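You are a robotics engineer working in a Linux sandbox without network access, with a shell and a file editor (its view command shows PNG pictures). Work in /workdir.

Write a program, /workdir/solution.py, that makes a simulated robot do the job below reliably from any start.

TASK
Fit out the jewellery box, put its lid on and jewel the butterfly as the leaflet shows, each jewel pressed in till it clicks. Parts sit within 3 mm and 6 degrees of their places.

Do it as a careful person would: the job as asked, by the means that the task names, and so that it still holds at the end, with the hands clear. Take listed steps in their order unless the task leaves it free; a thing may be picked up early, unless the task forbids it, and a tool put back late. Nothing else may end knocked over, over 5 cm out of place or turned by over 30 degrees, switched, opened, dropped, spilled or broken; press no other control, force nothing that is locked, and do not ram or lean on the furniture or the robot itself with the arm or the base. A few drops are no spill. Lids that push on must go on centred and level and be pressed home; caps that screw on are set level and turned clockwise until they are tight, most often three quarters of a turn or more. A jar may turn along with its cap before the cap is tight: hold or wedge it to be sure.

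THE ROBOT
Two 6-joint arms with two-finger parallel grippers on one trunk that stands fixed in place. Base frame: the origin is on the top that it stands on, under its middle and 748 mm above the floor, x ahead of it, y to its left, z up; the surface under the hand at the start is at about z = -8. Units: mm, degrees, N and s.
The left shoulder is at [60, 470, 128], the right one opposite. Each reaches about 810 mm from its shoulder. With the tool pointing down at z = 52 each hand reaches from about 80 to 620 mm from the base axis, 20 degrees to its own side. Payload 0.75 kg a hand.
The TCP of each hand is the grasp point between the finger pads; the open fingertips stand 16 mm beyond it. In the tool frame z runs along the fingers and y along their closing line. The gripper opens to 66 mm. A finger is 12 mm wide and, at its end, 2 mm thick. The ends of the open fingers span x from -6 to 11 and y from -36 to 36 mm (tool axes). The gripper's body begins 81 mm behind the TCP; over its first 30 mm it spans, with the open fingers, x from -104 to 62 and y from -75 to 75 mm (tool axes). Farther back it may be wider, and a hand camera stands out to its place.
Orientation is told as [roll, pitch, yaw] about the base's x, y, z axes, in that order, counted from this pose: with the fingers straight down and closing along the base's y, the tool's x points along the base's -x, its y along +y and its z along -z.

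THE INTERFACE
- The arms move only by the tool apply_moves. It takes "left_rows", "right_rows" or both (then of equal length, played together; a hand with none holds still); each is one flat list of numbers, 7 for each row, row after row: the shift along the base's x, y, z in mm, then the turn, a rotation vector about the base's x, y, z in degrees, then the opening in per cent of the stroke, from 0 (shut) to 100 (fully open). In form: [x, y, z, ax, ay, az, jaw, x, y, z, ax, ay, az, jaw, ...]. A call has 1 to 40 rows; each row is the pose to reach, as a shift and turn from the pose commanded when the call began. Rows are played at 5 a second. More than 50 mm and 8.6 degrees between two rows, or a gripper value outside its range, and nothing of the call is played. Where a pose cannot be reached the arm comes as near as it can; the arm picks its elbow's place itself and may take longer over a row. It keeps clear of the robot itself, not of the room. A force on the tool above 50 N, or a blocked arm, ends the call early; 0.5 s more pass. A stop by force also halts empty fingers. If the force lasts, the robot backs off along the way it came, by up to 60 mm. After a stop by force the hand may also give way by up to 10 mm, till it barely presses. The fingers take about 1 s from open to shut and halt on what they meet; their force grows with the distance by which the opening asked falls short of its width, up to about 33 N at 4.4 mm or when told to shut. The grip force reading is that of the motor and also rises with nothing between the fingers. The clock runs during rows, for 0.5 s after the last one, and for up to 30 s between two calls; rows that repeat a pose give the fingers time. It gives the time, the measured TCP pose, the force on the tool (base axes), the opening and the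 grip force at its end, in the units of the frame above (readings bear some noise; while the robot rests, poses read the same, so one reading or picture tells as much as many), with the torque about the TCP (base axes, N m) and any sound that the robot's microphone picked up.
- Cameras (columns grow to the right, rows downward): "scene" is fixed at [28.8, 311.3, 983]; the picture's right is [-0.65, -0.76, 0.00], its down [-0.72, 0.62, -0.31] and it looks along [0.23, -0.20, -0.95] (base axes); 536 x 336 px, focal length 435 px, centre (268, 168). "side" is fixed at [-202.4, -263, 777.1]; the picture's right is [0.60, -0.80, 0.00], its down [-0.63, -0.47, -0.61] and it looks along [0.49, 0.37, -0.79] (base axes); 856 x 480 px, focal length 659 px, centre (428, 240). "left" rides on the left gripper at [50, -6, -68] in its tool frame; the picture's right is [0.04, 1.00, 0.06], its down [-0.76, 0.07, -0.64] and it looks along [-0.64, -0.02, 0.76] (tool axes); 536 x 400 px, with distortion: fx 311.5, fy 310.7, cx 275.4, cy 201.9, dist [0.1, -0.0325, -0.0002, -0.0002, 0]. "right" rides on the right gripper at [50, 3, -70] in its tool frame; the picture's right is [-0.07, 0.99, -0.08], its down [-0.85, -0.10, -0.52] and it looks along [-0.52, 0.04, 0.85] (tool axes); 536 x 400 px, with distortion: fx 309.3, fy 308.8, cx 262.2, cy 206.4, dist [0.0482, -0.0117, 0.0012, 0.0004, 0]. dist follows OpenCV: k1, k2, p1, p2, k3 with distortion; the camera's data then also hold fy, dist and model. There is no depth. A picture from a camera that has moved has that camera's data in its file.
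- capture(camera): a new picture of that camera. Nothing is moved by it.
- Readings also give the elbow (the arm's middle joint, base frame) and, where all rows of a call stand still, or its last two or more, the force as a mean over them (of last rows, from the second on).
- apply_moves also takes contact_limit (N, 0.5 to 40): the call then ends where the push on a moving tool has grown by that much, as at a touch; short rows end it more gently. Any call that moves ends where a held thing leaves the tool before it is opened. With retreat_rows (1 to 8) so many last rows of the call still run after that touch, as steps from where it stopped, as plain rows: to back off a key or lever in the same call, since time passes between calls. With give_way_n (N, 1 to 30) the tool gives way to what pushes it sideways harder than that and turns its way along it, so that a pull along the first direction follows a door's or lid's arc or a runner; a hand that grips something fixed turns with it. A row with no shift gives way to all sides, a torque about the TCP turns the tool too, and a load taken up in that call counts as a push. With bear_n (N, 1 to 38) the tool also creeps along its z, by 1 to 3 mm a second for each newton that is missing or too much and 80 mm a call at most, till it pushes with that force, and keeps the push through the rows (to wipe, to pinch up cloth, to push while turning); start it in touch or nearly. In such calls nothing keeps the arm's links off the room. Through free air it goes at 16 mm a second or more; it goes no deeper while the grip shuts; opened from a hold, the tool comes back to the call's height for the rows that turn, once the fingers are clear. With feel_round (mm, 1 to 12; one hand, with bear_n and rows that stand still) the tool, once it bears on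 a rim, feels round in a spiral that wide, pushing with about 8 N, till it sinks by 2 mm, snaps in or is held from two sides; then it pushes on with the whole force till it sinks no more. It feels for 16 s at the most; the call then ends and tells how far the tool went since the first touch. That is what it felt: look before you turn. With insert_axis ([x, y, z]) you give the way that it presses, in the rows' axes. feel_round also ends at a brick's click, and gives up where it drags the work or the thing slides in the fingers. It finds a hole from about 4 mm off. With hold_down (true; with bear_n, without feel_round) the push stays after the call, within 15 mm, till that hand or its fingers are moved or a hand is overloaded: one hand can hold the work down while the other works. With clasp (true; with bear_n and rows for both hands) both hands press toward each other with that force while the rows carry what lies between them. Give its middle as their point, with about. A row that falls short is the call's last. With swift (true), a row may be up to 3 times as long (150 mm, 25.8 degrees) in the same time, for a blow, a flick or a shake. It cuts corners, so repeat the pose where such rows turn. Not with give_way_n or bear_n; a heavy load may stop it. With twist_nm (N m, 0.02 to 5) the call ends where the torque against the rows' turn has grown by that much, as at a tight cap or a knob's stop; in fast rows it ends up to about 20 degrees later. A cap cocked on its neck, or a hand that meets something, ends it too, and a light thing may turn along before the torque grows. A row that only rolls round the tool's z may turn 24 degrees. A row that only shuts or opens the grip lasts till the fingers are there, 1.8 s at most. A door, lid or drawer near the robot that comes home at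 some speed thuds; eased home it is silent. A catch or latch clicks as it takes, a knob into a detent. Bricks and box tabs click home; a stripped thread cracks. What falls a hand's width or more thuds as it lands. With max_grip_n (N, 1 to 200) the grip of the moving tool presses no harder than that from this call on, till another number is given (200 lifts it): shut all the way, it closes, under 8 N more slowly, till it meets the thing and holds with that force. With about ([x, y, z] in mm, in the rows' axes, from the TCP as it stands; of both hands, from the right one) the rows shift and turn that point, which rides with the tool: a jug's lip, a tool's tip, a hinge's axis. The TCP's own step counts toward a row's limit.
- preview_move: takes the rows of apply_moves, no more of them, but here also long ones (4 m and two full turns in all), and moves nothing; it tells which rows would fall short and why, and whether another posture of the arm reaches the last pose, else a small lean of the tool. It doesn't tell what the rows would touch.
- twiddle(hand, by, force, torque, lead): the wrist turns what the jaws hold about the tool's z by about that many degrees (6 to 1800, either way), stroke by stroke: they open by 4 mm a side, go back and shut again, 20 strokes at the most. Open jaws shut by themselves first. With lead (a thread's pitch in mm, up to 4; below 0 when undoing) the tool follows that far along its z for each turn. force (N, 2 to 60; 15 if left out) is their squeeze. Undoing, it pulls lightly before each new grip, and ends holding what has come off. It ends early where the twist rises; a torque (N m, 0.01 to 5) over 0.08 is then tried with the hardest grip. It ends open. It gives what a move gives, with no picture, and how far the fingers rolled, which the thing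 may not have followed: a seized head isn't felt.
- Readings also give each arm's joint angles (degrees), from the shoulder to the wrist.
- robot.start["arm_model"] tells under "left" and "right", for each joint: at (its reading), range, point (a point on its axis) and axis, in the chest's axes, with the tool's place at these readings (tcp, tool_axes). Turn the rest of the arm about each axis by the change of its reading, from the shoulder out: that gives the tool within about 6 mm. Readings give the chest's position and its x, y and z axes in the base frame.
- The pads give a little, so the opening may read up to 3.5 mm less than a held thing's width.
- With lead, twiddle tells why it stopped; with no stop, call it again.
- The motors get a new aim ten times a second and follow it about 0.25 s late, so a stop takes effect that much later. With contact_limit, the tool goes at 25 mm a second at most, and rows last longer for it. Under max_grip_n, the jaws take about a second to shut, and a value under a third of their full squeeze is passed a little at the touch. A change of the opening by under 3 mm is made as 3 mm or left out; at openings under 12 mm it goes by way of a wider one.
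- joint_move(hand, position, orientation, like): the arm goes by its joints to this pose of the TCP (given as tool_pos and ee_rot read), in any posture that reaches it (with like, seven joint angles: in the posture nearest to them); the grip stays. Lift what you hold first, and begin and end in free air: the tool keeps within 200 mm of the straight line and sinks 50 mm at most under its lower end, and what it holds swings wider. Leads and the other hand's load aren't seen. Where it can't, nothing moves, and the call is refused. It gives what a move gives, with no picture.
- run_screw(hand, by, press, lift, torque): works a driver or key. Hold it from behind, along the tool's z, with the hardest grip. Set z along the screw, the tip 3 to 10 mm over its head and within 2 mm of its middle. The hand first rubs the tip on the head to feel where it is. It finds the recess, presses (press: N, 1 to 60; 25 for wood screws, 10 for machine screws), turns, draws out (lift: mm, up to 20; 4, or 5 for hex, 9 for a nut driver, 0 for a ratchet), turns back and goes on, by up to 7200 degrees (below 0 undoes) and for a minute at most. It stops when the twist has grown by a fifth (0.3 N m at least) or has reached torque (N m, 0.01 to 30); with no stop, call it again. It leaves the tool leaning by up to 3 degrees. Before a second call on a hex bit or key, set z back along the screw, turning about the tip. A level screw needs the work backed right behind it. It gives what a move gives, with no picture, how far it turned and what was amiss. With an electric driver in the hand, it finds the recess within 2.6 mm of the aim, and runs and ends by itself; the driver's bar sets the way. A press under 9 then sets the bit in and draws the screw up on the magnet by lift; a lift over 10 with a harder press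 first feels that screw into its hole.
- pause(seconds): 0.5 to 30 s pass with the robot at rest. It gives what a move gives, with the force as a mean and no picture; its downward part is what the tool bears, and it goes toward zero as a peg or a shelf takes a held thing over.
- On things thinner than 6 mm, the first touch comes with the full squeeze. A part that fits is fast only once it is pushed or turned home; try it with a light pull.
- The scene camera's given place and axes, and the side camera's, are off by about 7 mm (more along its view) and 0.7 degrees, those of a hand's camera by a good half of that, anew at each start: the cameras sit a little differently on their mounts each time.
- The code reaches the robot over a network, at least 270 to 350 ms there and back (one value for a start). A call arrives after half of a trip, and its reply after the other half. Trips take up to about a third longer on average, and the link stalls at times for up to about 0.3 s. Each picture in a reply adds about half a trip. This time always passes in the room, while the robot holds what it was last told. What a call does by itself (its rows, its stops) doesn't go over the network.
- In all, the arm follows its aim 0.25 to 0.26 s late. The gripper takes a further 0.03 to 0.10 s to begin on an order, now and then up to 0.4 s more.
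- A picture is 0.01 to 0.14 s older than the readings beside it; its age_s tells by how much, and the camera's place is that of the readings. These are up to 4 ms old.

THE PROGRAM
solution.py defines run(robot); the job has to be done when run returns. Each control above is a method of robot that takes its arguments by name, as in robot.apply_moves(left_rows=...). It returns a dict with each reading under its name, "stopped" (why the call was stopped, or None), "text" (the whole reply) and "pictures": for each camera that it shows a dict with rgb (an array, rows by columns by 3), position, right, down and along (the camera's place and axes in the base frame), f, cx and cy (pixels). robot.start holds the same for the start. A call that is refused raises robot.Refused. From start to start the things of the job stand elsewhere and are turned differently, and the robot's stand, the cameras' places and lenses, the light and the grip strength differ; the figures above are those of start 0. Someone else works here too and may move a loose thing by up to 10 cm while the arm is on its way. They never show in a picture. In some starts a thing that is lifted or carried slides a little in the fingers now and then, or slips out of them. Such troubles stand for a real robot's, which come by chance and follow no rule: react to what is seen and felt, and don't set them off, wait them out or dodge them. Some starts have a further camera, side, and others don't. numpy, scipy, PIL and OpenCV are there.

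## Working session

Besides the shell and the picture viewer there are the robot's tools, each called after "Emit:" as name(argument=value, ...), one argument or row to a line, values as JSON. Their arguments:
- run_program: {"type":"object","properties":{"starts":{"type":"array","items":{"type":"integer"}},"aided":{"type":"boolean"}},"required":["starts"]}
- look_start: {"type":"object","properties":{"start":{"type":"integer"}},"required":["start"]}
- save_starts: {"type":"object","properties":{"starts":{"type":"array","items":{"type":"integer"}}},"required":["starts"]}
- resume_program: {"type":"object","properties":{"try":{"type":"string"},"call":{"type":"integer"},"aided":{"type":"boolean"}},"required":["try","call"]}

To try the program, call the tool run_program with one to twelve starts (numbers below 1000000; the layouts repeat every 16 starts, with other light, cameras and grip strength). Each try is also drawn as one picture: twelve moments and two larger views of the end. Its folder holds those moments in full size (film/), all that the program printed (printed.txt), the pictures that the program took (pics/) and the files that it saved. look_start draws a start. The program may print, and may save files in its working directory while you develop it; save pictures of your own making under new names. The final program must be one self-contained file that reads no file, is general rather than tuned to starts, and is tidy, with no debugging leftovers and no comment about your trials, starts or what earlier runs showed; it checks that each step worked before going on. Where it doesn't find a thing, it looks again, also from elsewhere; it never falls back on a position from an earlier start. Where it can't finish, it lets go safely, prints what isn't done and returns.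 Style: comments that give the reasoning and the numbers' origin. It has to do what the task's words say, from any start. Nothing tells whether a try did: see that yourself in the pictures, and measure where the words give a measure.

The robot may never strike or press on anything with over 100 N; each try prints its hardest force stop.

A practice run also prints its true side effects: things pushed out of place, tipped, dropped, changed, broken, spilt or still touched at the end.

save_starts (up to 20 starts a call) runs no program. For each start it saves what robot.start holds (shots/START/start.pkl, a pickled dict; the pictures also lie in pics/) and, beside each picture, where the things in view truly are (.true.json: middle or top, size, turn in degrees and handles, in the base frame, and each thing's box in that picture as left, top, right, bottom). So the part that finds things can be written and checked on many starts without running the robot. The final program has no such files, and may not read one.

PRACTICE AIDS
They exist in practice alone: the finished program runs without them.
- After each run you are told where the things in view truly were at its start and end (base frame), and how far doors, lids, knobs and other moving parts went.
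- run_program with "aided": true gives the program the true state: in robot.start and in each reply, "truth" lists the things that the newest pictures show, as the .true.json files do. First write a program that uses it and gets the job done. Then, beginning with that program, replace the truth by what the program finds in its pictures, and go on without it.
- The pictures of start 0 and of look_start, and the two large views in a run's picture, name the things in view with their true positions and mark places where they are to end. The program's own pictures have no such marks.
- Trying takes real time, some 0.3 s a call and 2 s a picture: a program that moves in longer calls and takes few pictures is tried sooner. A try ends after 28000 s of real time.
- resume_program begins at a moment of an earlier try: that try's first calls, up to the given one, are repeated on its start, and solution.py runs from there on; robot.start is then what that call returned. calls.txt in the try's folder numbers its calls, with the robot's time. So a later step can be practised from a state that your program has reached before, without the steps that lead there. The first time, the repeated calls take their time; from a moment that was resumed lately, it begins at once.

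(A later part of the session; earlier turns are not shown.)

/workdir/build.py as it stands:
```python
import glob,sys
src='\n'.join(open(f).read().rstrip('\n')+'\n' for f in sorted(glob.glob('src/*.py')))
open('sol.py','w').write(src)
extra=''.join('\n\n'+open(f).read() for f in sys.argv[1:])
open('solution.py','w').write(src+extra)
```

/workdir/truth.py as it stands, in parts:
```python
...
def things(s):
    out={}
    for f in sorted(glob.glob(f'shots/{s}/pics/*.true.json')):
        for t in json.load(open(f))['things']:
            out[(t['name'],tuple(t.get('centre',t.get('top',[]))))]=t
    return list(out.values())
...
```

```bash
cd /workdir && cat src/45* src/50*
```

```text
# ---------------------------------------------------------------------------------------------
# The things on the bench: how each is recognised, gripped and seated.
# ---------------------------------------------------------------------------------------------

COARSE, FINE = (16, 10, 6, 3, 2, 2), (8, 5, 3, 2, 2)       # reaches of a fit, in pixels


def best_fit(fits, least_share):
    """The fit that explains the most edges, with a fine for those that it misses; None if all are poor."""
    return max((fit for fit in fits if fit.share > least_share and fit.found > 25),
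               key=lambda fit: fit.found * (1 - 0.4 / fit.share), default=None)


class Thing:
    """A thing with edges for the camera, and blocks (lowest corner, highest corner) to keep clear of."""

    rounding = 0.0

    def __init__(self, name, edges, blocks):
        self.name, self.edges, self.blocks = name, edges, np.array(blocks, float)
        self.hull = np.vstack([grid(*block.T) for block in self.blocks])
        self.pose = None

    def distances(self, points):
        """How far each point is from each block; below zero it is inside."""
        local = apply(inverse(self.pose), points).reshape(-1, 1, 3)
        out = np.maximum(self.blocks[:, 0] - local, local - self.blocks[:, 1])
        aside = norm(out[..., :2].clip(0)) + out[..., :2].max(2).clip(None, 0) - self.rounding
        out = np.stack([aside, out[..., 2]], -1)
        return norm(out.clip(0)) + out.max(2).clip(None, 0)


class Grasp:
    """The tool's pose in a part's frame: spun about the part's z, and leant about the closing line."""

    def __init__(self, tip, spin, lean, width, cost=0.0):
        R = rot_z(spin) @ rot_y(lean) @ FINGERS_DOWN
        self.pose, self.lean, self.width, self.cost = pose(tip - R @ TIP, R), lean, width, cost


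class Part(Thing):
    """A thing that has to be brought to its seat, a pose in the frame of its host."""

    host = seat = None
    done = False
    symmetry = (0, 180)          # turns about its z that make no difference
    look_from = 160.0
    most_lean = 30               # of the fingers, while they seat it
    entry = 43.0                 # this far over its seat it is just clear of its host
    drop = 0.0                   # it is let go this far over its seat
    in_hand = (1.5, 0.3, 0.7, 1, 3, 1)       # how far it may be off in the fingers, along and about the tool's axes

    def homes(self):
        return [self.host.pose @ self.seat @ pose(R=rot_z(yaw)) for yaw in self.symmetry]

    def off_home(self):
        """Shift and turn from its seat."""
        return min((pose_twist(inverse(home) @ self.pose) for home in self.homes()), key=lambda off: norm(off[3:]))

    def turns_left(self, tilt):
        """How many more times it has to be turned over if it is let go at this tilt."""
        return 0 if tilt < 1 else np.inf


class Divider(Part):
    look_from = 175.0

    def __init__(self, name, half):
        edges = divider_edges(half)
        super().__init__(name, lambda eye: edges, [np.outer((-1, 1), (half, DIVIDER_HALF, DIVIDER_TOP))])
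        self.half = half

    def grasps(self):
        # Clear of the notches; 10 mm deep leaves the fingertips above the clips and the jewels.
        places = (0, 14, -14, 46, -46) if self.half > 70 else (16, -16, 28, -28)
        return [Grasp((x, 0, DIVIDER_TOP - 10), spin, lean, 2 * DIVIDER_HALF, 0.25 * abs(x))
                for x in places for spin in (0, 180) for lean in range(-30, 31, 10)]

    def recognise(self, views):
        starts = [(x, y, 0, 0, pitch) for x, y, pitch in np.vstack([(0, 0, 0), 7 * np.eye(3), -7 * np.eye(3)])]
        return best_fit([fit_pose(views, self.edges, self.pose, (6, 6, 2, 0.1, 5, 4), COARSE, starts)], 0.8)


class Pad(Part):
    drop = 8.0                   # there is no room for the fingers beside it in its cell
    most_lean = 20

    def __init__(self):
        super().__init__("ring pad", pad_edges, [(-PAD_HALVES, PAD_HALVES)])

    def grasps(self):
        found = []
        for spin, lean in itertools.product(range(0, 360, 90), range(-180, 180, 10)):
            up = (rot_z(spin) @ rot_y(lean))[:, 2]
            surface = 1 / np.abs(up / PAD_HALVES).max()
            found.append(Grasp(up * (surface - 12), spin, lean, 2 * PAD_HALVES[0 if spin % 180 else 1]))
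        return found

    def turns_left(self, tilt):
        return tilt / 40 if tilt < 30 else 1 + abs(tilt - 90) / 40 if tilt < 115 else np.inf

    def recognise(self, views):
        places = grid(*[np.arange(-12.5, 13, 2.5)] * 2, (-11, -5, 0, 5, 11)) + self.pose[:3, 3]
        guesses = []
        for face, count in ((np.eye(3), 4), (rot_y(90), 3), (rot(X * 90), 3), (rot_y(180), 2)):
            guesses += match(views, pad_edges, [rot_z(yaw) @ face for yaw in range(0, 360, 11)], places, 1.5)[:count]
        return best_fit([fit_pose(views, pad_edges, T, (4, 4, 4, 10, 10, 10), COARSE) for T in guesses], 0.55)


class Lid(Part):
    symmetry = (0,)
    look_from = 220.0
    most_lean = 20
    entry = 10.0
    in_hand = (2, 1, 2, 2, 3, 2)

    def __init__(self):
        super().__init__("lid", lid_edges, [((-BOX_X, -BOX_Y, -LID_FACE), (BOX_X, BOX_Y, 0)), HANDLE_BLOCK])

    def grasps(self):
        return [Grasp(Z * (4 + abs(lean) / 12), spin, lean, 15) for spin in (90, 270) for lean in range(-20, 21, 10)]

    def recognise(self, views):
        return best_fit([fit_pose(views, lid_edges, self.pose, (8, 8, 5, 4, 4, 4), (24,) + COARSE)], 0.75)


JEWEL_KINDS = [(SMALL, PINK), (SMALL, TEAL), (SMALL, BLUE), (LARGE, TEAL), (LARGE, PURPLE)]


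class Jewel(Part):
    """A jewel, or a spot that may be one. Its kinds are those that it could still turn out to be."""

    symmetry = range(0, 360, 15)
    look_from = 140.0
    most_lean = 10
    entry = 9.0
    in_hand = (1.5, 0.3, 0.3, 0.5, 1, 0.1)

    def __init__(self, kinds, T):
        super().__init__("jewel", None, [((0, 0, -BEZEL), (0, 0, 2 * BEZEL))])
        self.pose = T
        self.narrow_to(kinds)

    def narrow_to(self, kinds):
        self.kinds = kinds
        self.rounding, colour = max(kinds)
        self.edges = partial(jewel_edges, self.rounding, colour)
        self.hull = np.vstack([ring(PEG_RADIUS - 0.5, 16, -PEG_END), ring(0.96 * self.rounding, 24, -BEZEL),
                               ring(self.rounding, 24, BEZEL), ring(self.rounding / 2, 8, BEZEL + self.rounding / 2)])

    def grasps(self):
        # From above the tips stop short of the bezel's foot; from the side they go well past its widest part.
        return [Grasp((rot_z(spin) @ rot_y(lean))[:, 2] * -(1.7 + 2.3 * np.sin(np.radians(lean)) ** 2),
                      spin, lean, 2 * self.rounding) for spin in self.symmetry for lean in range(-180, 180, 5)]

    def turns_left(self, tilt):
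        # Up to 55 degrees it falls onto peg and rim, up to 105 onto its side, and beyond that back onto its crown.
        return 0 if tilt < 1 else 1 + abs(tilt - 35) / 200 if tilt < 52 else 2 + (max(tilt - 95, 0) / 10) ** 2

    def recognise(self, views):
        places = grid(*[np.arange(-10.5, 11, 1.5)] * 2, (-6, -3, 0, 3)) + self.pose[:3, 3]
        fits = []
        for radius, colour in self.kinds:
            edges = partial(jewel_edges, radius, colour)
            # It stands, lies on peg and rim, leans on something, lies on its side or on its crown.
            for slant, loose in ((0, 0), (74 - 3.3 * radius, 3), (68, 5), (93, 2), (180, 0)):
                turns = [rot_z(yaw) @ rot_y(slant) for yaw in range(0, 360, 20 if loose else 360)]
                for T in match(views, edges, turns, places, 0.8)[:2]:
                    fit = fit_pose(views, edges, T, (3, 3, 2, 3 * loose + 0.01, loose + 0.01, 0.01), FINE)
                    fit.kind, fit.worth = (radius, colour), fit.share * true_colours(views, edges, fit.pose, colour)
                    fits.append(fit)
        fit = max(fits, key=lambda fit: fit.worth)
        if fit.worth < 0.5 or fit.share < 0.65:
            return None
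        self.narrow_to([kind for kind in self.kinds
                        if kind == fit.kind or (tilt(fit.pose) > 150 and kind[0] == fit.kind[0])])
        return fit


def true_colours(views, edges, T, colour):
    """For a jewel at this pose: the share of its edges that have the stone's colour, or none, just inside them."""
    right = [False]
    for view in views:
        seen = inverse(view.pose) @ T
        points, directions, signs = edges(inverse(seen)[:3, 3])
        pixels, normals = view.trace(seen, points, directions)
        pixels += normals * np.where(signs == ANY, 2.0, 1.2)[:, None] * view.focal[0] / seen[2, 3]
        tints = {hue: tint(sample(view.rgb, pixels), hue) for hue in HUES}
        most = np.max(list(tints.values()), 0)
        right += list(np.where(signs == ANY, most < 0.35, tints[colour] >= most.clip(0.22))[view.shows(pixels)])
    return np.mean(right)

# ---------------------------------------------------------------------------------------------
# The bench: how the hands get about without touching anything, and how they are calibrated.
# ---------------------------------------------------------------------------------------------

CRUISE = 105.0           # of the lowest point of hand and load over the table; the lidded box is 82 mm high
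TRUNK_RADIUS = 60.0


def finger_points(gap):
    """Points on the outside of both fingers, which widen like wedges from their tips (tool frame)."""
    points = WEDGE + Y * gap / 2
    return np.vstack([points, points * MIRROR_Y])


WEDGE = np.array([(x, y, TIP[2] - back) for back in (0, 3, 6, 10, 15, 21, 28, 36, 45, 54)
                  for x in np.linspace(-3.5 - 0.36 * back, 7.5 + 0.2 * back, 4) for y in (0.1 * back, 2 + 0.44 * back)])


def hand_turn(yaw, lean=(0, 0, 0)):
    """The fingers pointing down, turned by the yaw and then leant by a rotation vector."""
    return rot(lean) @ rot_z(yaw) @ FINGERS_DOWN


class Bench:
    """The arms and the things, with the ways to look at those and to calibrate on them."""

    def __init__(self, robot):
        self.robot = robot
        self.left, self.right = self.arms = Arm(robot, "left"), Arm(robot, "right")
        self.working = None
        self.table = -5.0
        self.box, self.lid, self.pad = Thing("box", box_edges, BOX_BLOCKS), Lid(), Pad()
        self.board = Thing("board", board_edges, [((-BOARD_X, -BOARD_Y, 0), (BOARD_X, BOARD_Y, BOARD_TOP))])
        self.dividers = [Divider("long divider", 80.5), Divider("short divider", 55.5), Divider("short divider", 55.5)]
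        self.jewels = []
        self.sightings = []

    def parts(self):
        return [part for part in (*self.dividers, self.pad, self.lid, *self.jewels) if part.pose is not None]

    def placed(self, but=None):
        """The things that are known to lie about."""
        things = [thing for thing in (self.box, self.board) if thing.pose is not None] + self.parts()
        return [thing for thing in things if thing not in (but, self.left.load, self.right.load)]

    def gaps(self, points, but=None):
        """How near these points come to the trunk, to the leaflet and to each block of the things close by."""
        # The leaflet stands behind the kit and leans back; the wall here is a safe stand-in for it.
        behind = max([420] + [apply(thing.pose, thing.hull)[:, 0].max() + 15 for thing in self.placed()])
        gaps = [norm(points[:, :2]).min() - TRUNK_RADIUS, behind + (points @ (-1, 0, 0.5)).min() - 0.5 * self.table]
        for thing in self.placed(but):
            if norm(points - thing.pose[:3, 3]).min() < norm(thing.hull).max() + 60:
                gaps += list(thing.distances(points).min(0))
        return np.array(gaps)

    def hand_gaps(self, T, opening, but=None):
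        """The same for a hand, and the table. The coarse points of its body count as 8 mm nearer."""
        fingers, body = apply(T, finger_points(opening)), apply(T, HAND_POINTS)
        return np.r_[self.gaps(fingers, but), fingers[:, 2].min() - self.table + 2,
                     self.gaps(body, but) - 8, body[:, 2].min() - self.table - 8]

    def nearer_arm(self, point):
        return min(self.arms, key=lambda arm: norm(arm.shoulder - point))

    def lifted(self, arm, T):
        return shifted(T, Z * max(self.table + CRUISE - arm.lowest(T), 0))

    def park(self):
        if self.working:
            self.travel(self.working, pose((300, 1.15 * self.working.shoulder[1], 230), FINGERS_DOWN))
        self.working = None

    def travel(self, arm, T):
        """Bring a hand to a pose in free air, over the top of the things, while the other keeps out of the way."""
        if self.working is not arm:
            self.park()
        self.working = arm
        if not arm.aim_known:
            arm.glide(self.lifted(arm, arm.tool()), 20)
            arm.rehome(arm.tool())
        start = arm.tool()
        if norm((T - start)[:2, 3]) < 25 and np.abs(arm.joints_for(T) - arm.q).max() < 15:
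            return arm.glide(T, 20)
        arm.swing(self.lifted(arm, start), self.lifted(arm, T), T)

    def viewpoints(self, arm, point, distance, aside=0.0):
        """Poses of a hand in reach, with their joints, from which its camera sees a point above the fingers."""
        sight = apply(arm.mount, unit((aside, -0.22, 1)) * distance)
        leans = np.vstack([(0, 0, 0), ring(14, 6), ring(28, 8)])
        for yaw, lean in itertools.product(range(-180, 180, 20), leans):
            R = hand_turn(yaw, lean)
            T = pose(point - R @ sight, R)
            if arm.lowest(T) > self.table + (CRUISE if arm.load else 0.3 * min(distance, 200)) and arm.margin(T) > 3:
                yield T, arm.joints_for(T)

    def hidden(self, point, T, arm):
        """Whether something stands between a point and the camera of a hand at this pose."""
        way = unit((T @ arm.mount)[:3, 3] - point)
        return self.gaps(point + np.outer(np.arange(24, 100, 3), way)).min() < 2

    def look_at(self, arm, point, distance, way=-Z, unlike=()):
        """A picture of a point, taken about along a way, with little travel, and not from where others were."""
        def cost(option):
            eye = (option[0] @ arm.mount)[:3, 3]
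            crowd = sum(max(28 - angle_between(eye - point, view.pose[:3, 3] - point), 0) for view in unlike)
            return angle_between(point - eye, way) + 0.15 * np.abs(option[1] - arm.q).max() + 2 * crowd

        if arm.opening < STROKE and not arm.load:
            arm.jaws(STROKE)
        for stretch in (1, 1.25, 1.6, 2, 2.5):
            clear = (T for T, _ in sorted(self.viewpoints(arm, point, distance * stretch), key=cost)
                     if self.hand_gaps(T, STROKE).min() > 0.11 * min(distance, 200))
            options = list(itertools.islice(clear, 25))
            if options:
                self.travel(arm, min(options, key=lambda T: self.hidden(point, T, arm)))
                return arm.look()
        raise Trouble(f"the {arm.name} camera cannot get a view of {np.round(point)}")

    def circle(self, arm, point, count):
        """Pictures of a point from poses as unlike each other as can be, so that every joint's error shows."""
        options = []
        for distance, aside in itertools.product(range(220, 500, 50), (0, 0.4, -0.4)):
            if (distance < 330 and not aside) or len(options) < 60:
                options += [(T, q) for T, q in self.viewpoints(arm, point, distance, aside)
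                            if angle_between((T @ arm.mount)[:3, 3] - point, Z) < 54
                            and self.hand_gaps(T, STROKE).min() > 24]
        if not options:
            return
        joints = np.array([q for _, q in options]) * (2, 1.5, 1, 2, 2, 1)
        chosen = [norm(joints - joints.mean(0)).argmin()]
        while len(chosen) < count:
            chosen.append(norm(joints[:, None] - joints[chosen]).min(1).argmax())
        for index in sorted(chosen, key=lambda index: joints[index, 5] * -np.sign(arm.q[5])):
            self.travel(arm, options[index][0])
            yield arm.look()

    def height(self, thing):
        """How high the origin of box or lid is over the table."""
        return 0.0 if thing is self.box else LID_ON_BOX if self.lid.done else LID_FACE

    def spot(self, thing, view, middle, radius):
        """The box or the lid in a picture whose own pose may be centimetres and degrees off; or None."""
        middle = np.r_[middle[:2], self.table + self.height(thing)]
        guesses = scan([view], thing.edges(Z * 1000), middle, radius, range(0, 360 if thing is self.lid else 180, 4), 4)
        fits = [fit_pose([view], thing.edges, T, (15, 15, 15, 4, 4, 4), COARSE, grid([0], [0], (-10, 0, 10)))
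                for _, T in guesses]
        return best_fit([fit for fit in fits if fit.found > 170], 0.8)

    def sight(self, thing, view, middle, radius):
        fit = self.spot(thing, view, middle, radius)
        if fit:
            self.sightings.append((thing, view, inverse(view.pose) @ fit.pose))
            thing.pose = level(fit.pose)
        return fit

    def adjust(self):
        """Fit the arms' errors and the table's height so that box and lid lie level and alike in all pictures.

        The pictures are compared in pairs, with a loss that levels off, so a thing may have been moved in between.
        """
        spread = np.r_[np.tile([1, 0.5, 0.5, 3, 3, 4, 6, 6, 6, 0.5, 0.5, 0.5, 2, 2, 2, 0.4, 0.4, 0.4], 2), 8]
        pairs = np.array([(i, j) for i, j in itertools.combinations(range(len(self.sightings)), 2)
                          if self.sightings[i][0] is self.sightings[j][0]], int).reshape(-1, 2)
        heights = [self.height(thing) for thing, _, _ in self.sightings]

        def misses(values):
            self.left.errors, self.right.errors, (rise,) = np.split(values * spread, (18, 36))
            self.table = rise - 5
            T = np.array([view.arm.tool(view.q) @ view.arm.mount @ seen for _, view, seen in self.sightings])
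            places = np.c_[T[:, :2, 3], heading(T[:, :, 0].T)]
            apart = places[pairs[:, 0]] - places[pairs[:, 1]]
            apart[:, 2] = 2 * wrap(apart[:, 2], 180)
            # One picture gives a place to about 0.5 mm and a tilt to about 0.006.
            return np.r_[(T[:, 2, 3] - heights - self.table) / 0.5, T[:, :2, 2].ravel() / 0.006,
                         apart.ravel() / 1.5, values]

        values = np.zeros(37)
        for scale in (8, 3, 1.5):
            best = least_squares(misses, values, loss="cauchy", f_scale=scale, max_nfev=15, ftol=1e-4)
            values = best.x
        misses(values)
        for arm, slope in zip(self.arms, np.split(best.jac / spread, (18, 36), axis=1)):
            arm.certainty = slope.T @ slope
        for thing, view, seen in self.sightings:
            view.arm.register(view)
            T = view.pose @ seen
            thing.pose = pose((*T[:2, 3], self.table + self.height(thing)), rot_z(heading(T[:3, 0])))

    def polish(self, arm, views, things):
        """Refine an arm's errors on the edges of things that stand level, in pictures from all round."""
        def moved(k, values):
            *shift, yaw = values[18 + 4 * k:][:4]
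            return things[k].pose @ pose(shift, rot_z(yaw))

        def place(view, k, values):
            return inverse(arm.tool(view.q, arm.errors + values[:18]) @ arm.mount) @ moved(k, values)

        views = [view for view in views if view.arm is arm]
        covariance = block_diag(np.linalg.inv(arm.certainty), *[np.diag([3, 3, 0.4, 2]) ** 2] * len(things))
        fit = fit_edges([(view, thing.edges, partial(place, view, k))
                         for view in views for k, thing in enumerate(things)], covariance, FINE)
        arm.errors = arm.errors + fit.values[:18]
        for k, thing in enumerate(things):
            thing.pose = moved(k, fit.values)
        for view in views:
            arm.register(view)

    def calibrate(self):
        for arm in self.arms:
            arm.rehome(shifted(arm.tool(), Z * 15))
            views = []
            for opening in (20, 42, STROKE):
                arm.jaws(opening)
                views.append(arm.look())
            arm.fit_mount(views)
        self.working = self.right
        missing = [self.box, self.lid]
        for point in grid((280, 200, 340), (150, 400, 0, 570, 280, -150)):
            if missing:
                view = self.look_at(self.left, point, 380)
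                missing = [thing for thing in missing if not self.sight(thing, view, point, 220)]
        if missing:
            raise Trouble(f"the {missing[0].name} is nowhere to be seen")
        for arm, thing, count in ((self.left, self.lid, 6), (self.left, self.box, 8), (self.right, self.box, 10)):
            for view in self.circle(arm, thing.pose[:3, 3] + Z * 30 * (thing is self.box), count):
                self.sight(thing, view, thing.pose[:3, 3], 130)
            if thing is self.box:
                self.adjust()
```

```bash
cd /workdir && cat dev_log.py du.py mkres.py x_help.py truth.py
```

```text
import pickle, time, traceback, zlib, base64
np.set_printoptions(precision=2, suppress=True, linewidth=200)
LOG = []
TRUTH = {}
class Spy:
    def __init__(s, robot):
        s.r = robot; s.start = robot.start; s.Refused = robot.Refused; s.truth = robot.start.get('truth'); s.n = 0
    def __getattr__(s, k):
        f = getattr(s.r, k)
        def g(**a):
            r = f(**a); s.n += 1
            if k == 'capture': s.pic = r['pictures'][a['camera']]; s.truth = r.get('truth')
            else: LOG.append(dict(kind=k, n=s.n, args=a, r={x: y for x, y in r.items() if x not in ('pictures', 'truth')}))
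            return r
        return g
_look = Arm.look
def look(self):
    v = _look(self); import sys
    f = sys._getframe(1); tag = []
    while f and len(tag) < 5: tag.append(f.f_code.co_name); f = f.f_back
    p = dict(self.robot.pic); p['rgb'] = cv2.imencode('.png', np.asarray(p['rgb']))[1]
    v.n = self.robot.n
    LOG.append(dict(kind='look', n=self.robot.n, h=self.name, pic=p, truth=self.robot.truth, q=v.q, gap=v.gap, pose=v.pose, mount=self.mount, errors=self.errors.copy(), tag=tag))
    return v
Arm.look = look
def state(b):
    return dict(table=b.table, arms={a.name: {k: v for k, v in vars(a).items() if k not in ('robot', 'reply', 'held')} for a in b.arms}, poses=[t.pose for t in b.things], working=b.working and b.working.name)
def dump(b):
    pickle.dump(dict(log=LOG, state=state(b), sight=[(t.name, v.n, s) for t, v, s in b.sightings]), open('log.pkl', 'wb'))
MARKS = {}
def mark(b, label=''):
    MARKS[b.robot.n] = pickle.dumps(state(b)); print('MARK', b.robot.n, label)
def plain(o):
    return {k: v for k, v in vars(o).items() if k not in ('robot', 'reply', 'edges', 'sounds') and not isinstance(v, (Thing, Arm))}
def state(b):
    return dict(table=b.table, n=b.robot.n, arms={a.name: plain(a) for a in b.arms}, poses=[t.pose for t in b.things], things=[plain(t) for t in b.things], working=b.working and b.working.name)
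def dump(b):
    pickle.dump(dict(log=LOG, chest=b.robot.start['chest position'], state=state(b), marks=MARKS, sight=[(t.name, v.n, s) for t, v, s in b.sightings]), open('log.pkl', 'wb'))
def begin(robot, cls):
    spy = Spy(robot)
    if 'RESUME' not in globals(): return cls(spy), False
    spy.start, st = pickle.loads(zlib.decompress(base64.b64decode(RESUME)))
    b = cls(spy); b.table = st['table']; spy.n = st.get('n', 0)
    for a in b.arms: vars(a).update(st['arms'][a.name])
    for t, p in zip(b.things, st['poses']): t.pose = p
    for t, p in zip(b.things, st.get('things', [])): vars(t).update({k: v for k, v in p.items() if k not in ('blocks', 'rounding')})
    b.working = st['working'] and getattr(b, st['working'])
    return b, True
def tru(b, name):
    return [(t['centre'], t['yaw'], t['tilt']) for t in b.robot.truth or [] if name in t['name']]
def extra(arm):
    return [x for x in arm.reply['text'].split('\n') if not x.startswith(('left_', 'right_', 'chest', 'time_s')) and 'joints allow' not in x]
import pickle,cv2,numpy as np
np.set_printoptions(precision=2,suppress=True,linewidth=200)
def load(r): return pickle.load(open(f'runs/{r}/log.pkl','rb'))
def sheet(ims,cols,out='v/a.png',scale=1,labels=None):
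    o=[]
    for i,im in enumerate(ims):
        im=np.ascontiguousarray(np.clip(im,0,255).astype(np.uint8))
        if im.ndim==2: im=np.dstack([im]*3)
        if scale!=1: im=cv2.resize(im,None,fx=scale,fy=scale,interpolation=cv2.INTER_CUBIC if scale>1 else cv2.INTER_AREA)
        im=im.copy(); cv2.putText(im,str(labels[i] if labels is not None else i),(3,14),0,0.45,(255,0,0),1); o.append(im)
    H=max(i.shape[0] for i in o); W=max(i.shape[1] for i in o)
    o=[np.pad(i,((0,H-i.shape[0]),(0,W-i.shape[1]),(0,0))) for i in o]
    while len(o)%cols: o.append(o[0]*0)
    cv2.imwrite(out,np.vstack([np.hstack(o[i:i+cols]) for i in range(0,len(o),cols)])[...,::-1])
class FR:
    def __init__(s,st): s.start=st
def replay(run,start=None):
    """bench + views of a run (final errors)"""
    import sol
    D=load(run); s=int(run.split('start')[1].split('_')[0]) if start is None else start
    b=sol.Bench(FR(pickle.load(open(f'shots/{s%16}/start.pkl','rb')))); st=D['state']; b.table=st['table']
    for a in b.arms: vars(a).update(st['arms'][a.name])
    for a in b.arms:
        if len(a.errors)==15: a.errors=np.insert(a.errors,9,[0,0,0])
    for t,p in zip(b.things,st['poses']): t.pose=p
    V={}
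    for l in D['log']:
        if l['kind']!='look': continue
        p=dict(l['pic']); p['rgb']=cv2.imdecode(p['rgb'],1); v=sol.View(p); v.arm=getattr(b,l['h']); v.q=l['q']; v.gap=l['gap']; v.arm.register(v); v.n=l['n']; v.tag=l['tag']; v.truth=l['truth']; V[v.n]=v
    return b,V,D
def draw(v,items,s=1,r=10):
    from sol import apply,inverse
    im=cv2.resize(v.rgb,None,fx=s,fy=s,interpolation=cv2.INTER_CUBIC)
    for T,edges in items:
        P=edges(apply(inverse(T),v.pose[:3,3]))[0] if callable(edges) else edges
        for u in v.project(apply(T,P)): cv2.circle(im,tuple(np.round(((np.clip(u,-999,999)+.5)*s-.5)*16).astype(int)),r,(255,255,0),-1,cv2.LINE_AA,4)
    return im
def crop(im,v,p,w,s=1):
    u=v.project(np.asarray(p,float)); return cv2.getRectSubPix(np.float32(im),(int(w*s),int(w*s)),tuple(map(float,(u+.5)*s-.5)))
def world(b,D,V=None):
    """truth frame -> my frame, from box and lid; and the truth list"""
    from sol import heading,wrap,pose,rot_z
    tr=[l for l in D['log'] if l['kind']=='scene'][0]; g=lambda s:[t for t in tr['truth'] if s in t['name']]
    box=g('box')[0]; a=[wrap(heading(b.box.pose[:3,0])-box['yaw'],180)]
    if g('lid'):
        lid=g('lid')[0]; a+=[wrap(heading(b.lid.pose[:3,0])-lid['yaw'])]+[heading(b.lid.pose[:3,3]-b.box.pose[:3,3])-heading(np.subtract(lid['centre'],box['centre']))]*2
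    a=np.mean(a); return pose(b.box.pose[:3,3]-rot_z(a)@(*box['centre'][:2],box['foot_top_z'][0]),rot_z(a)),tr['truth'],tr['n']
S16=(17,18,19,20,21,22,25,26,29,30)
# mkres.py run [call] -> res.py holding the state at that mark (default: end)
import sys,pickle,zlib,base64,numpy as np
run=sys.argv[1]; D=pickle.load(open(f'runs/{run}/log.pkl','rb'))
st=pickle.loads(D['marks'][int(sys.argv[2])]) if len(sys.argv)>2 else D['state']
st.setdefault('n',D['log'][-1]['n'])
s=pickle.load(open('shots/0/start.pkl','rb'))
for p in s['pictures'].values(): p['rgb']=np.zeros((4,4,3),np.uint8)
s['chest position']=D.get('chest') or pickle.load(open(f"shots/{int(run.split('start')[1].split('_')[0])%16}/start.pkl",'rb'))['chest position']
open('res.py','w').write('RESUME = %r\n'%base64.b64encode(zlib.compress(pickle.dumps((s,st)))))
print('call',st['n'])
GRIP = np.array([2.0, 0, 16])
def at(R, tip): return pose(np.asarray(tip) - R @ GRIP, R)
def best(arm, Ts): return max(Ts, key=lambda T: min(arm.margin(T), 15) - 0.01 * abs(arm.joints_for(T)[5]))
def rep(b, arm, label, name=None, T=None):
    if name: arm.look()
    print(label, b.robot.n, 'tip', apply(arm.tool(), GRIP), '' if T is None else pose_twist(inverse(T) @ arm.tool()), 'gap', arm.gap, arm.reply[arm.name + '_grasp_force'], 'F', arm.reply[arm.name + '_wrist_force'], tru(b, name) if name else '', extra(arm) or '')
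def take(b, arm, T, gap, name, **o):
    b.travel(arm, shifted(T, Z * 60)); arm.jaws(66); arm.look(); arm.jaws(gap)
    arm.glide(shifted(T, Z * 25)); arm.settle(shifted(T, Z * 22)); arm.look()
    arm.glide(T, 5); arm.settle(T); rep(b, arm, 'down', name, T)
    arm.jaws(0, **o); rep(b, arm, 'shut', name, T)
    G = arm.tool()
    arm.glide(shifted(G, Z * 40), 6); rep(b, arm, 'up', name)
    return G
def frame(b, box, lid):
    a = heading(b.lid.pose[:3, 3] - b.box.pose[:3, 3]) - heading(np.subtract(lid, box))
    a = (a + wrap(heading(b.box.pose[:3, 0]) - box[2], 180) + wrap(heading(b.lid.pose[:3, 0]) - lid[2])) / 3
    return pose(b.box.pose[:3, 3] - rot_z(a) @ (box[0], box[1], 0), rot_z(a))
import json,glob
def things(s):
    out={}
    for f in sorted(glob.glob(f'shots/{s}/pics/*.true.json')):
        for t in json.load(open(f))['things']:
            out[(t['name'],tuple(t.get('centre',t.get('top',[]))))]=t
    return list(out.values())
if __name__=='__main__':
  import pickle
  for s in range(20):
    d=pickle.load(open(f'shots/{s}/start.pkl','rb'))
    print('==',s,list(d['pictures']),d['left_tool_pos'],d['right_tool_pos'],d['arm_model']['left']['point'][1],d['arm_model']['right']['point'][1],d['chest position'])
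    for t in things(s):
        if 'jewel ' in t['name']+' ' : continue
        print('   ',t['name'],t['centre'],t['size'],t['yaw'],t['tilt'],t['foot_top_z'],{k:v for k,v in t.items() if k not in('name','centre','size','yaw','tilt','foot_top_z','box')} or '')
    print('   ','; '.join(f"{t['name'][:-6]} {[int(v) for v in t['centre']]}{'' if t['tilt']==0 else ' TILT %d'%t['tilt']}" for t in things(s) if 'jewel ' in t['name']+' '))
```

```bash
cd /workdir && cat x2.py x3.py x4.py x5.py t15.py; ls runs
```

```text
def run(robot):
    b, _ = begin(robot, Bench); arm = b.left; rng = np.random.default_rng(0); out = []
    try:
        for p in ((300, 300, 110), (300, 60, 110)):
            T = pose(p, hand_turn(0)); arm.rehome(T); q0 = arm.joints_for(T)
            up = (arm.joints_for(shifted(T, Z * 10)) - q0) / 10; up[[0, 3, 5]] = (0.12, 0.2, 0.2)
            for name, prof in dict(A=(5, 9, 9, 6, 3, 0, 0), B=(5, 7.5, 7.5, 6, 4.5, 3, 1.5, 0, 0), C=(6, 10, 10, 5, 0, 0), E=(8, 14, 14, 9, 5, 2, .5, 0, 0), D=None).items():
                for k in range(7):
                    q = arm.joints_for(shifted(T, rng.uniform(-1, 1, 3)))
                    if prof: arm.play([q - DROOP + up * s + np.sign(up) * PLAY * (1 if i < 2 else -1) for i, s in enumerate(prof)])
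                    else: arm.play([q - DROOP + np.sign(up) * PLAY * s for s in (3.5, -3.1, 2.7, -2.3, 2, -1.7, 1.4, -1.1, .8, 0, 0)])
                    r = [q, arm.q]
                    if k % 2: arm.play([arm.aim]); r.append(arm.q)
                    out.append((p, name, r))
    except Exception: traceback.print_exc(file=__import__('sys').stdout)
    pickle.dump(out, open('hop.pkl', 'wb'))
    tip = lambda q: apply(arm.tool(q), Z * 16)
    for p in ((300, 300, 110), (300, 60, 110)):
        R = rot_z(heading(p - arm.shoulder))
        for name in 'ABCED':
            O = [o[2] for o in out if o[:2] == (p, name)]
            e = np.array([tip(r[1]) - tip(r[0]) for r in O]) @ R; d = np.array([tip(r[2]) - tip(r[1]) for r in O if len(r) > 2]) @ R
            print(name, e.mean(0), e.std(0), np.std([r[1] - r[0] for r in O], 0), 'drift', np.abs(d).max(0), file=open('hop.txt', 'a'))
def run(robot):
    b, _ = begin(robot, Bench); arm = b.left
    try:
        W = frame(b, (271, 318, 177), (224, 609, 105))
        B = b.box.pose @ pose(R=rot_z(180)); P = b.lid.pose
        arm.jaws(66)
        for _ in range(4):
            T = best(arm, [P @ at(hand_turn(y), (0, 0, 4)) for y in (90, -90)])
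            b.travel(arm, shifted(T, Z * 40))
            f = fit_pose([arm.look()], lid_edges, P, (5, 5, 2, .1, .1, 2), (10, 6, 3, 2, 2)); print(f.values, f.share)
            if f.share > .7: P = f.pose; break
            P = b.spot(b.lid, b.look_at(arm, P[:3, 3], 340), P[:3, 3], 150).pose
            P = pose((*P[:2, 3], b.table + 16.5), rot_z(heading(P[:3, 0])))
        T = best(arm, [P @ at(hand_turn(y), (0, 0, 4)) for y in (90, -90)])
        G = take(b, arm, T, 34, 'lid')
        assert arm.gap > 5
        D = B @ pose((0, 0, 61)) @ inverse(P) @ T; print(arm.margin(D))
        b.travel(arm, shifted(D, Z * 50)); arm.glide(shifted(D, Z * 14)); arm.settle(shifted(D, Z * 14)); rep(b, arm, 'over', 'lid', D)
        for z in (8, 4, 1, -2):
            arm.glide(shifted(D, Z * z), 2, False); rep(b, arm, 'in', 'lid', D)
        base = arm.aim; y = arm.yielding(-Z, arm.q)
        for F in (4, 8, 12, 16, 22, 28, 35, 0):
            arm.play([arm.aim * .5 + .5 * (base + y * F), base + y * F, base + y * F]); rep(b, arm, 'F%d' % F, 'lid', D); print('    lag', arm.q - arm.aim, tru(b, 'box'))
        arm.jaws(34); rep(b, arm, 'open', 'lid', D)
        arm.glide(shifted(D, Z * 70)); arm.jaws(66); rep(b, arm, 'off', 'lid', D)
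        b.lid.pose = B @ pose((0, 0, 61))
        vs = [b.look_at(arm, b.lid.pose[:3, 3], 200)]; vs.append(b.look_at(arm, b.lid.pose[:3, 3], 200, unlike=vs))
        f = fit_pose(vs, lid_edges, b.lid.pose, (5, 5, 5, 2, 2, 2), (10, 6, 3, 2, 2)); print(f.values, f.share); b.lid.pose = f.pose
        mark(b)
    except Exception: traceback.print_exc(file=__import__('sys').stdout)
    dump(b)
def run(robot):
    b, _ = begin(robot, Bench); arm = b.left; arm.aim = arm.q
    try:
        W = twist_pose([-4.52, -1.37, -5.55, 0, 0, -0.5])
        B = b.box.pose @ pose(R=rot_z(180))
        arm.jaws(34); arm.glide(shifted(arm.tool(), Z * 70)); arm.jaws(66)
        b.lid.pose = B @ pose((0, 0, 60.5))
        vs = [b.look_at(arm, b.lid.pose[:3, 3], 200)]; vs.append(b.look_at(arm, b.lid.pose[:3, 3], 200, unlike=vs))
        f = fit_pose(vs, lid_edges, b.lid.pose, (5, 5, 5, 2, 2, 2), (10, 6, 3, 2, 2)); print(f.values, f.share); b.lid.pose = f.pose
        mark(b)
        for name, c, hole in (('small pink', (221, 47, 5), 0), ('small pink', (298, 177, 0), 1), ('large teal', (202, 181, 0), 6)):
            P = W @ pose(c)
            T = P @ at(hand_turn(0), (0, 0, 8.5))
            G = take(b, arm, T, 36, name)
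            assert arm.gap > 5
            H = pose(apply(b.lid.pose, LID_HOLES[hole]), rot_z(heading(b.lid.pose[:3, 0])))
            D = best(arm, [H @ at(hand_turn(y), (0, 0, 2.5)) for y in (0, 180)])
            b.travel(arm, shifted(D, Z * 40)); arm.look(); arm.glide(shifted(D, Z * 9)); arm.settle(shifted(D, Z * 9)); rep(b, arm, 'over', name, D)
            for z in (5, 2, 0):
                arm.glide(shifted(D, Z * z), 2, False); rep(b, arm, 'in', name, D)
            base = arm.aim; y = arm.yielding(-Z, arm.q)
            for F in (3, 6, 9, 12, 16, 20, 24, 0):
                if F and arm.reply['left_wrist_force'][2] > 40: continue
                arm.play([arm.aim * .5 + .5 * (base + y * F), base + y * F, base + y * F]); rep(b, arm, 'F%d' % F, None, D)
            arm.jaws(34); rep(b, arm, 'open', name, D)
            arm.glide(shifted(D, Z * 40)); arm.jaws(66); rep(b, arm, 'off', name, D)
            mark(b)
    except Exception: traceback.print_exc(file=__import__('sys').stdout)
    dump(b)
    print('.' * 3000)
def run(robot):
    b, _ = begin(robot, Bench)
    try:
        b.calibrate(); mark(b)
        print('table', b.table, len(b.sightings)); print(b.left.errors); print(b.right.errors)
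        b.travel(b.right, b.rest(b.right)); r = b.robot.capture(camera='scene'); tr = r['truth']
        LOG.append(dict(kind='scene', truth=tr, n=b.robot.n))
        c = np.mean([t['centre'] for t in tr if 'divider' in t['name']], 0) + (-45, -28, -10)
        pick = lambda p: b.right if p[1] < 10 else b.left
        a = pick(c)
        for dx, dy in ((-80, -110), (50, -110), (50, 0), (-80, 0), (-80, 110), (50, 110)):
            b.look_at(a, c + (dx, dy, 0), 260)
        J = [t for t in tr if t['name'].endswith('jewel')]
        odd = [t for t in J if t['tilt'] > 3] + [t for t in J if t['tilt'] <= 3][int(c[0]) % 4::4] + [t for t in tr if 'pad' in t['name']]
        for t in sorted(odd, key=lambda t: pick(t['centre']) is not a):
            vs = []
            for k in range(3 if t['tilt'] > 3 or 'pad' in t['name'] else 2):
                vs.append(b.look_at(pick(t['centre']), np.array(t['centre']), 160 if 'pad' in t['name'] else 140, unlike=vs))
        for t in tr:
            if 'divider' in t['name']:
                p = np.array(t['centre']); a = pick(p)
                T = best(a, [at(hand_turn(t['yaw'] + y), p + Z * 85) for y in (0, 180)])
                T = shifted(T, T[:3, 0] * 25)
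                if a.margin(T) > 0: b.travel(a, T); a.look()
    except Exception: traceback.print_exc(file=__import__('sys').stdout)
    dump(b)
from du import *; from sol import *; import sys,time
ims=[];L=[]
for s in S16:
    b,V,D=replay('016_start%d'%s); W,tr,n0=world(b,D)
    B=b.box.pose@pose(R=rot_z(180*(abs(wrap(heading(b.box.pose[:3,0])-tr[0]['yaw']))>90)))
    for side in (0,180):
        T=B@pose(R=rot_z(side)); P=np.stack(np.broadcast_arrays(np.arange(-45,45,.3)[None],-65.5,np.arange(52,-2,-.3)[:,None]),-1); o=[]
        for v in V.values():
            e=apply(inverse(T),v.pose[:3,3])-(0,-65,25); u=v.project(apply(T,P))
            if e[1]<-.2*norm(e) and v.shows(u[::9,::9]).all() and v.gap>60: o.append((-e[1]/norm(e)**2,v,u,np.degrees(np.arcsin(-e[1]/norm(e)))))
        o.sort(key=lambda x:-x[0])
        for k in range(3):
            if k<len(o): im=sample(o[k][1].rgb,o[k][2],cv2.INTER_CUBIC); ims.append(im*1.7); L.append('%d %s %.0f'%(s,o[k][1].n,o[k][3]))
            else: ims.append(np.zeros((9,9,3))); L.append('')
sheet(ims,6,labels=L,scale=.7)
002_start6
003_start0
004_start0
004_start2
005_start0
005_start2
006_start2
007_start1
007_start12
008_start0
009_start0
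009_start4
010_start4
011_start3
011_start4
012_start4
013_start4
014_start4
015_start4
016_start17
016_start18
016_start19
016_start20
016_start21
016_start22
016_start25
016_start26
016_start29
016_start30
```

View /workdir/start0/pics/000_scene.png

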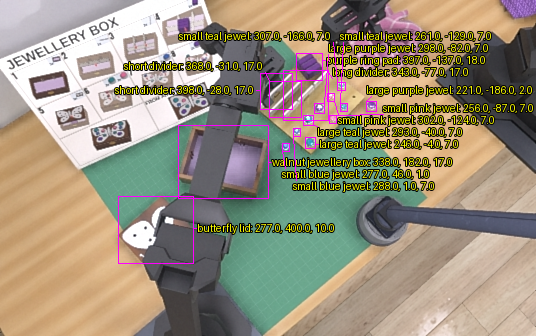

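```bash
cd /workdir && export OMP_NUM_THREADS=1 && python3 build.py && python3 -c "
from truth import things
for s in range(16):
    T=things(s); g=lambda n:[t for t in T if n in t['name']]
    f=lambda t:'(%d,%d,y%d%s)'%(*t['centre'][:2],t['yaw'],'' if t['tilt']<2 else ' T%d'%t['tilt'])
    J=[t for t in T if t['name'].endswith('jewel')]
    print(s,'box',*map(f,g('box')),'lid',*map(f,g('lid')),'long',*map(f,g('long')),'pad',*map(f,g('pad')),'J%d x%d..%d y%d..%d'%(len(J),min(t['centre'][0] for t in J),max(t['centre'][0] for t in J),min(t['centre'][1] for t in J),max(t['centre'][1] for t in J)),[t['tilt'] for t in J if t['tilt']>3])
"
```

```text
0 box (338,182,y-143) lid (277,400,y4) long (343,-77,y97) pad (397,-137,y-96) J10 x221..307 y-186..46 []
1 box (312,174,y175) lid (324,387,y-46) long (306,-86,y81) pad (390,-180,y-61) J10 x193..414 y-198..41 [93, 32]
2 box (218,207,y-175) lid (275,429,y66) long (292,-86,y92) pad (358,-176,y-74) J10 x204..353 y-207..50 [93]
3 box (291,21,y-154) lid (212,249,y-12) long (323,-256,y95) pad (377,-304,y97) J10 x229..285 y-348..-129 []
4 box (271,318,y177) lid (224,609,y105) long (311,49,y91) pad (407,-46,y-8 T19) J10 x202..354 y-36..182 []
5 box (219,3,y91) lid (222,268,y-76) long (295,-300,y85) pad (344,-388,y41) J10 x200..293 y-379..-156 []
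6 box (309,168,y152) lid (287,452,y-54) long (309,-76,y87) pad (357,-194,y-40 T16) J10 x205..397 y-214..55 [45, 180]
7 box (297,223,y91) lid (263,436,y-168) long (274,-89,y95) pad (352,-182,y48) J10 x163..309 y-180..54 []
8 box (293,136,y95) lid (279,439,y-77) long (326,-104,y96) pad (397,-164,y-9) J10 x203..289 y-197..16 []
9 box (348,143,y-179) lid (345,353,y56) long (332,-59,y86) pad (374,-128,y63) J10 x170..343 y-194..30 [93]
10 box (213,184,y-85) lid (285,423,y-106) long (294,-85,y86) pad (332,-142,y-178) J10 x167..296 y-195..49 [48]
11 box (350,194,y-16) lid (277,440,y79) long (328,-57,y88) pad (370,-126,y166) J10 x235..374 y-138..73 []
12 box (266,6,y172) lid (245,264,y120) long (331,-241,y91) pad (379,-306,y18) J10 x220..390 y-353..-110 []
13 box (263,138,y44) lid (284,441,y-148) long (342,-87,y93) pad (429,-203,y-46 T19) J10 x250..326 y-207..-5 []
14 box (274,239,y-85) lid (312,539,y-177) long (289,-22,y84) pad (348,-121,y-148) J10 x197..290 y-133..110 [44, 38]
15 box (304,167,y105) lid (268,462,y-2) long (293,-92,y84) pad (370,-183,y-25) J10 x203..273 y-175..39 []
```

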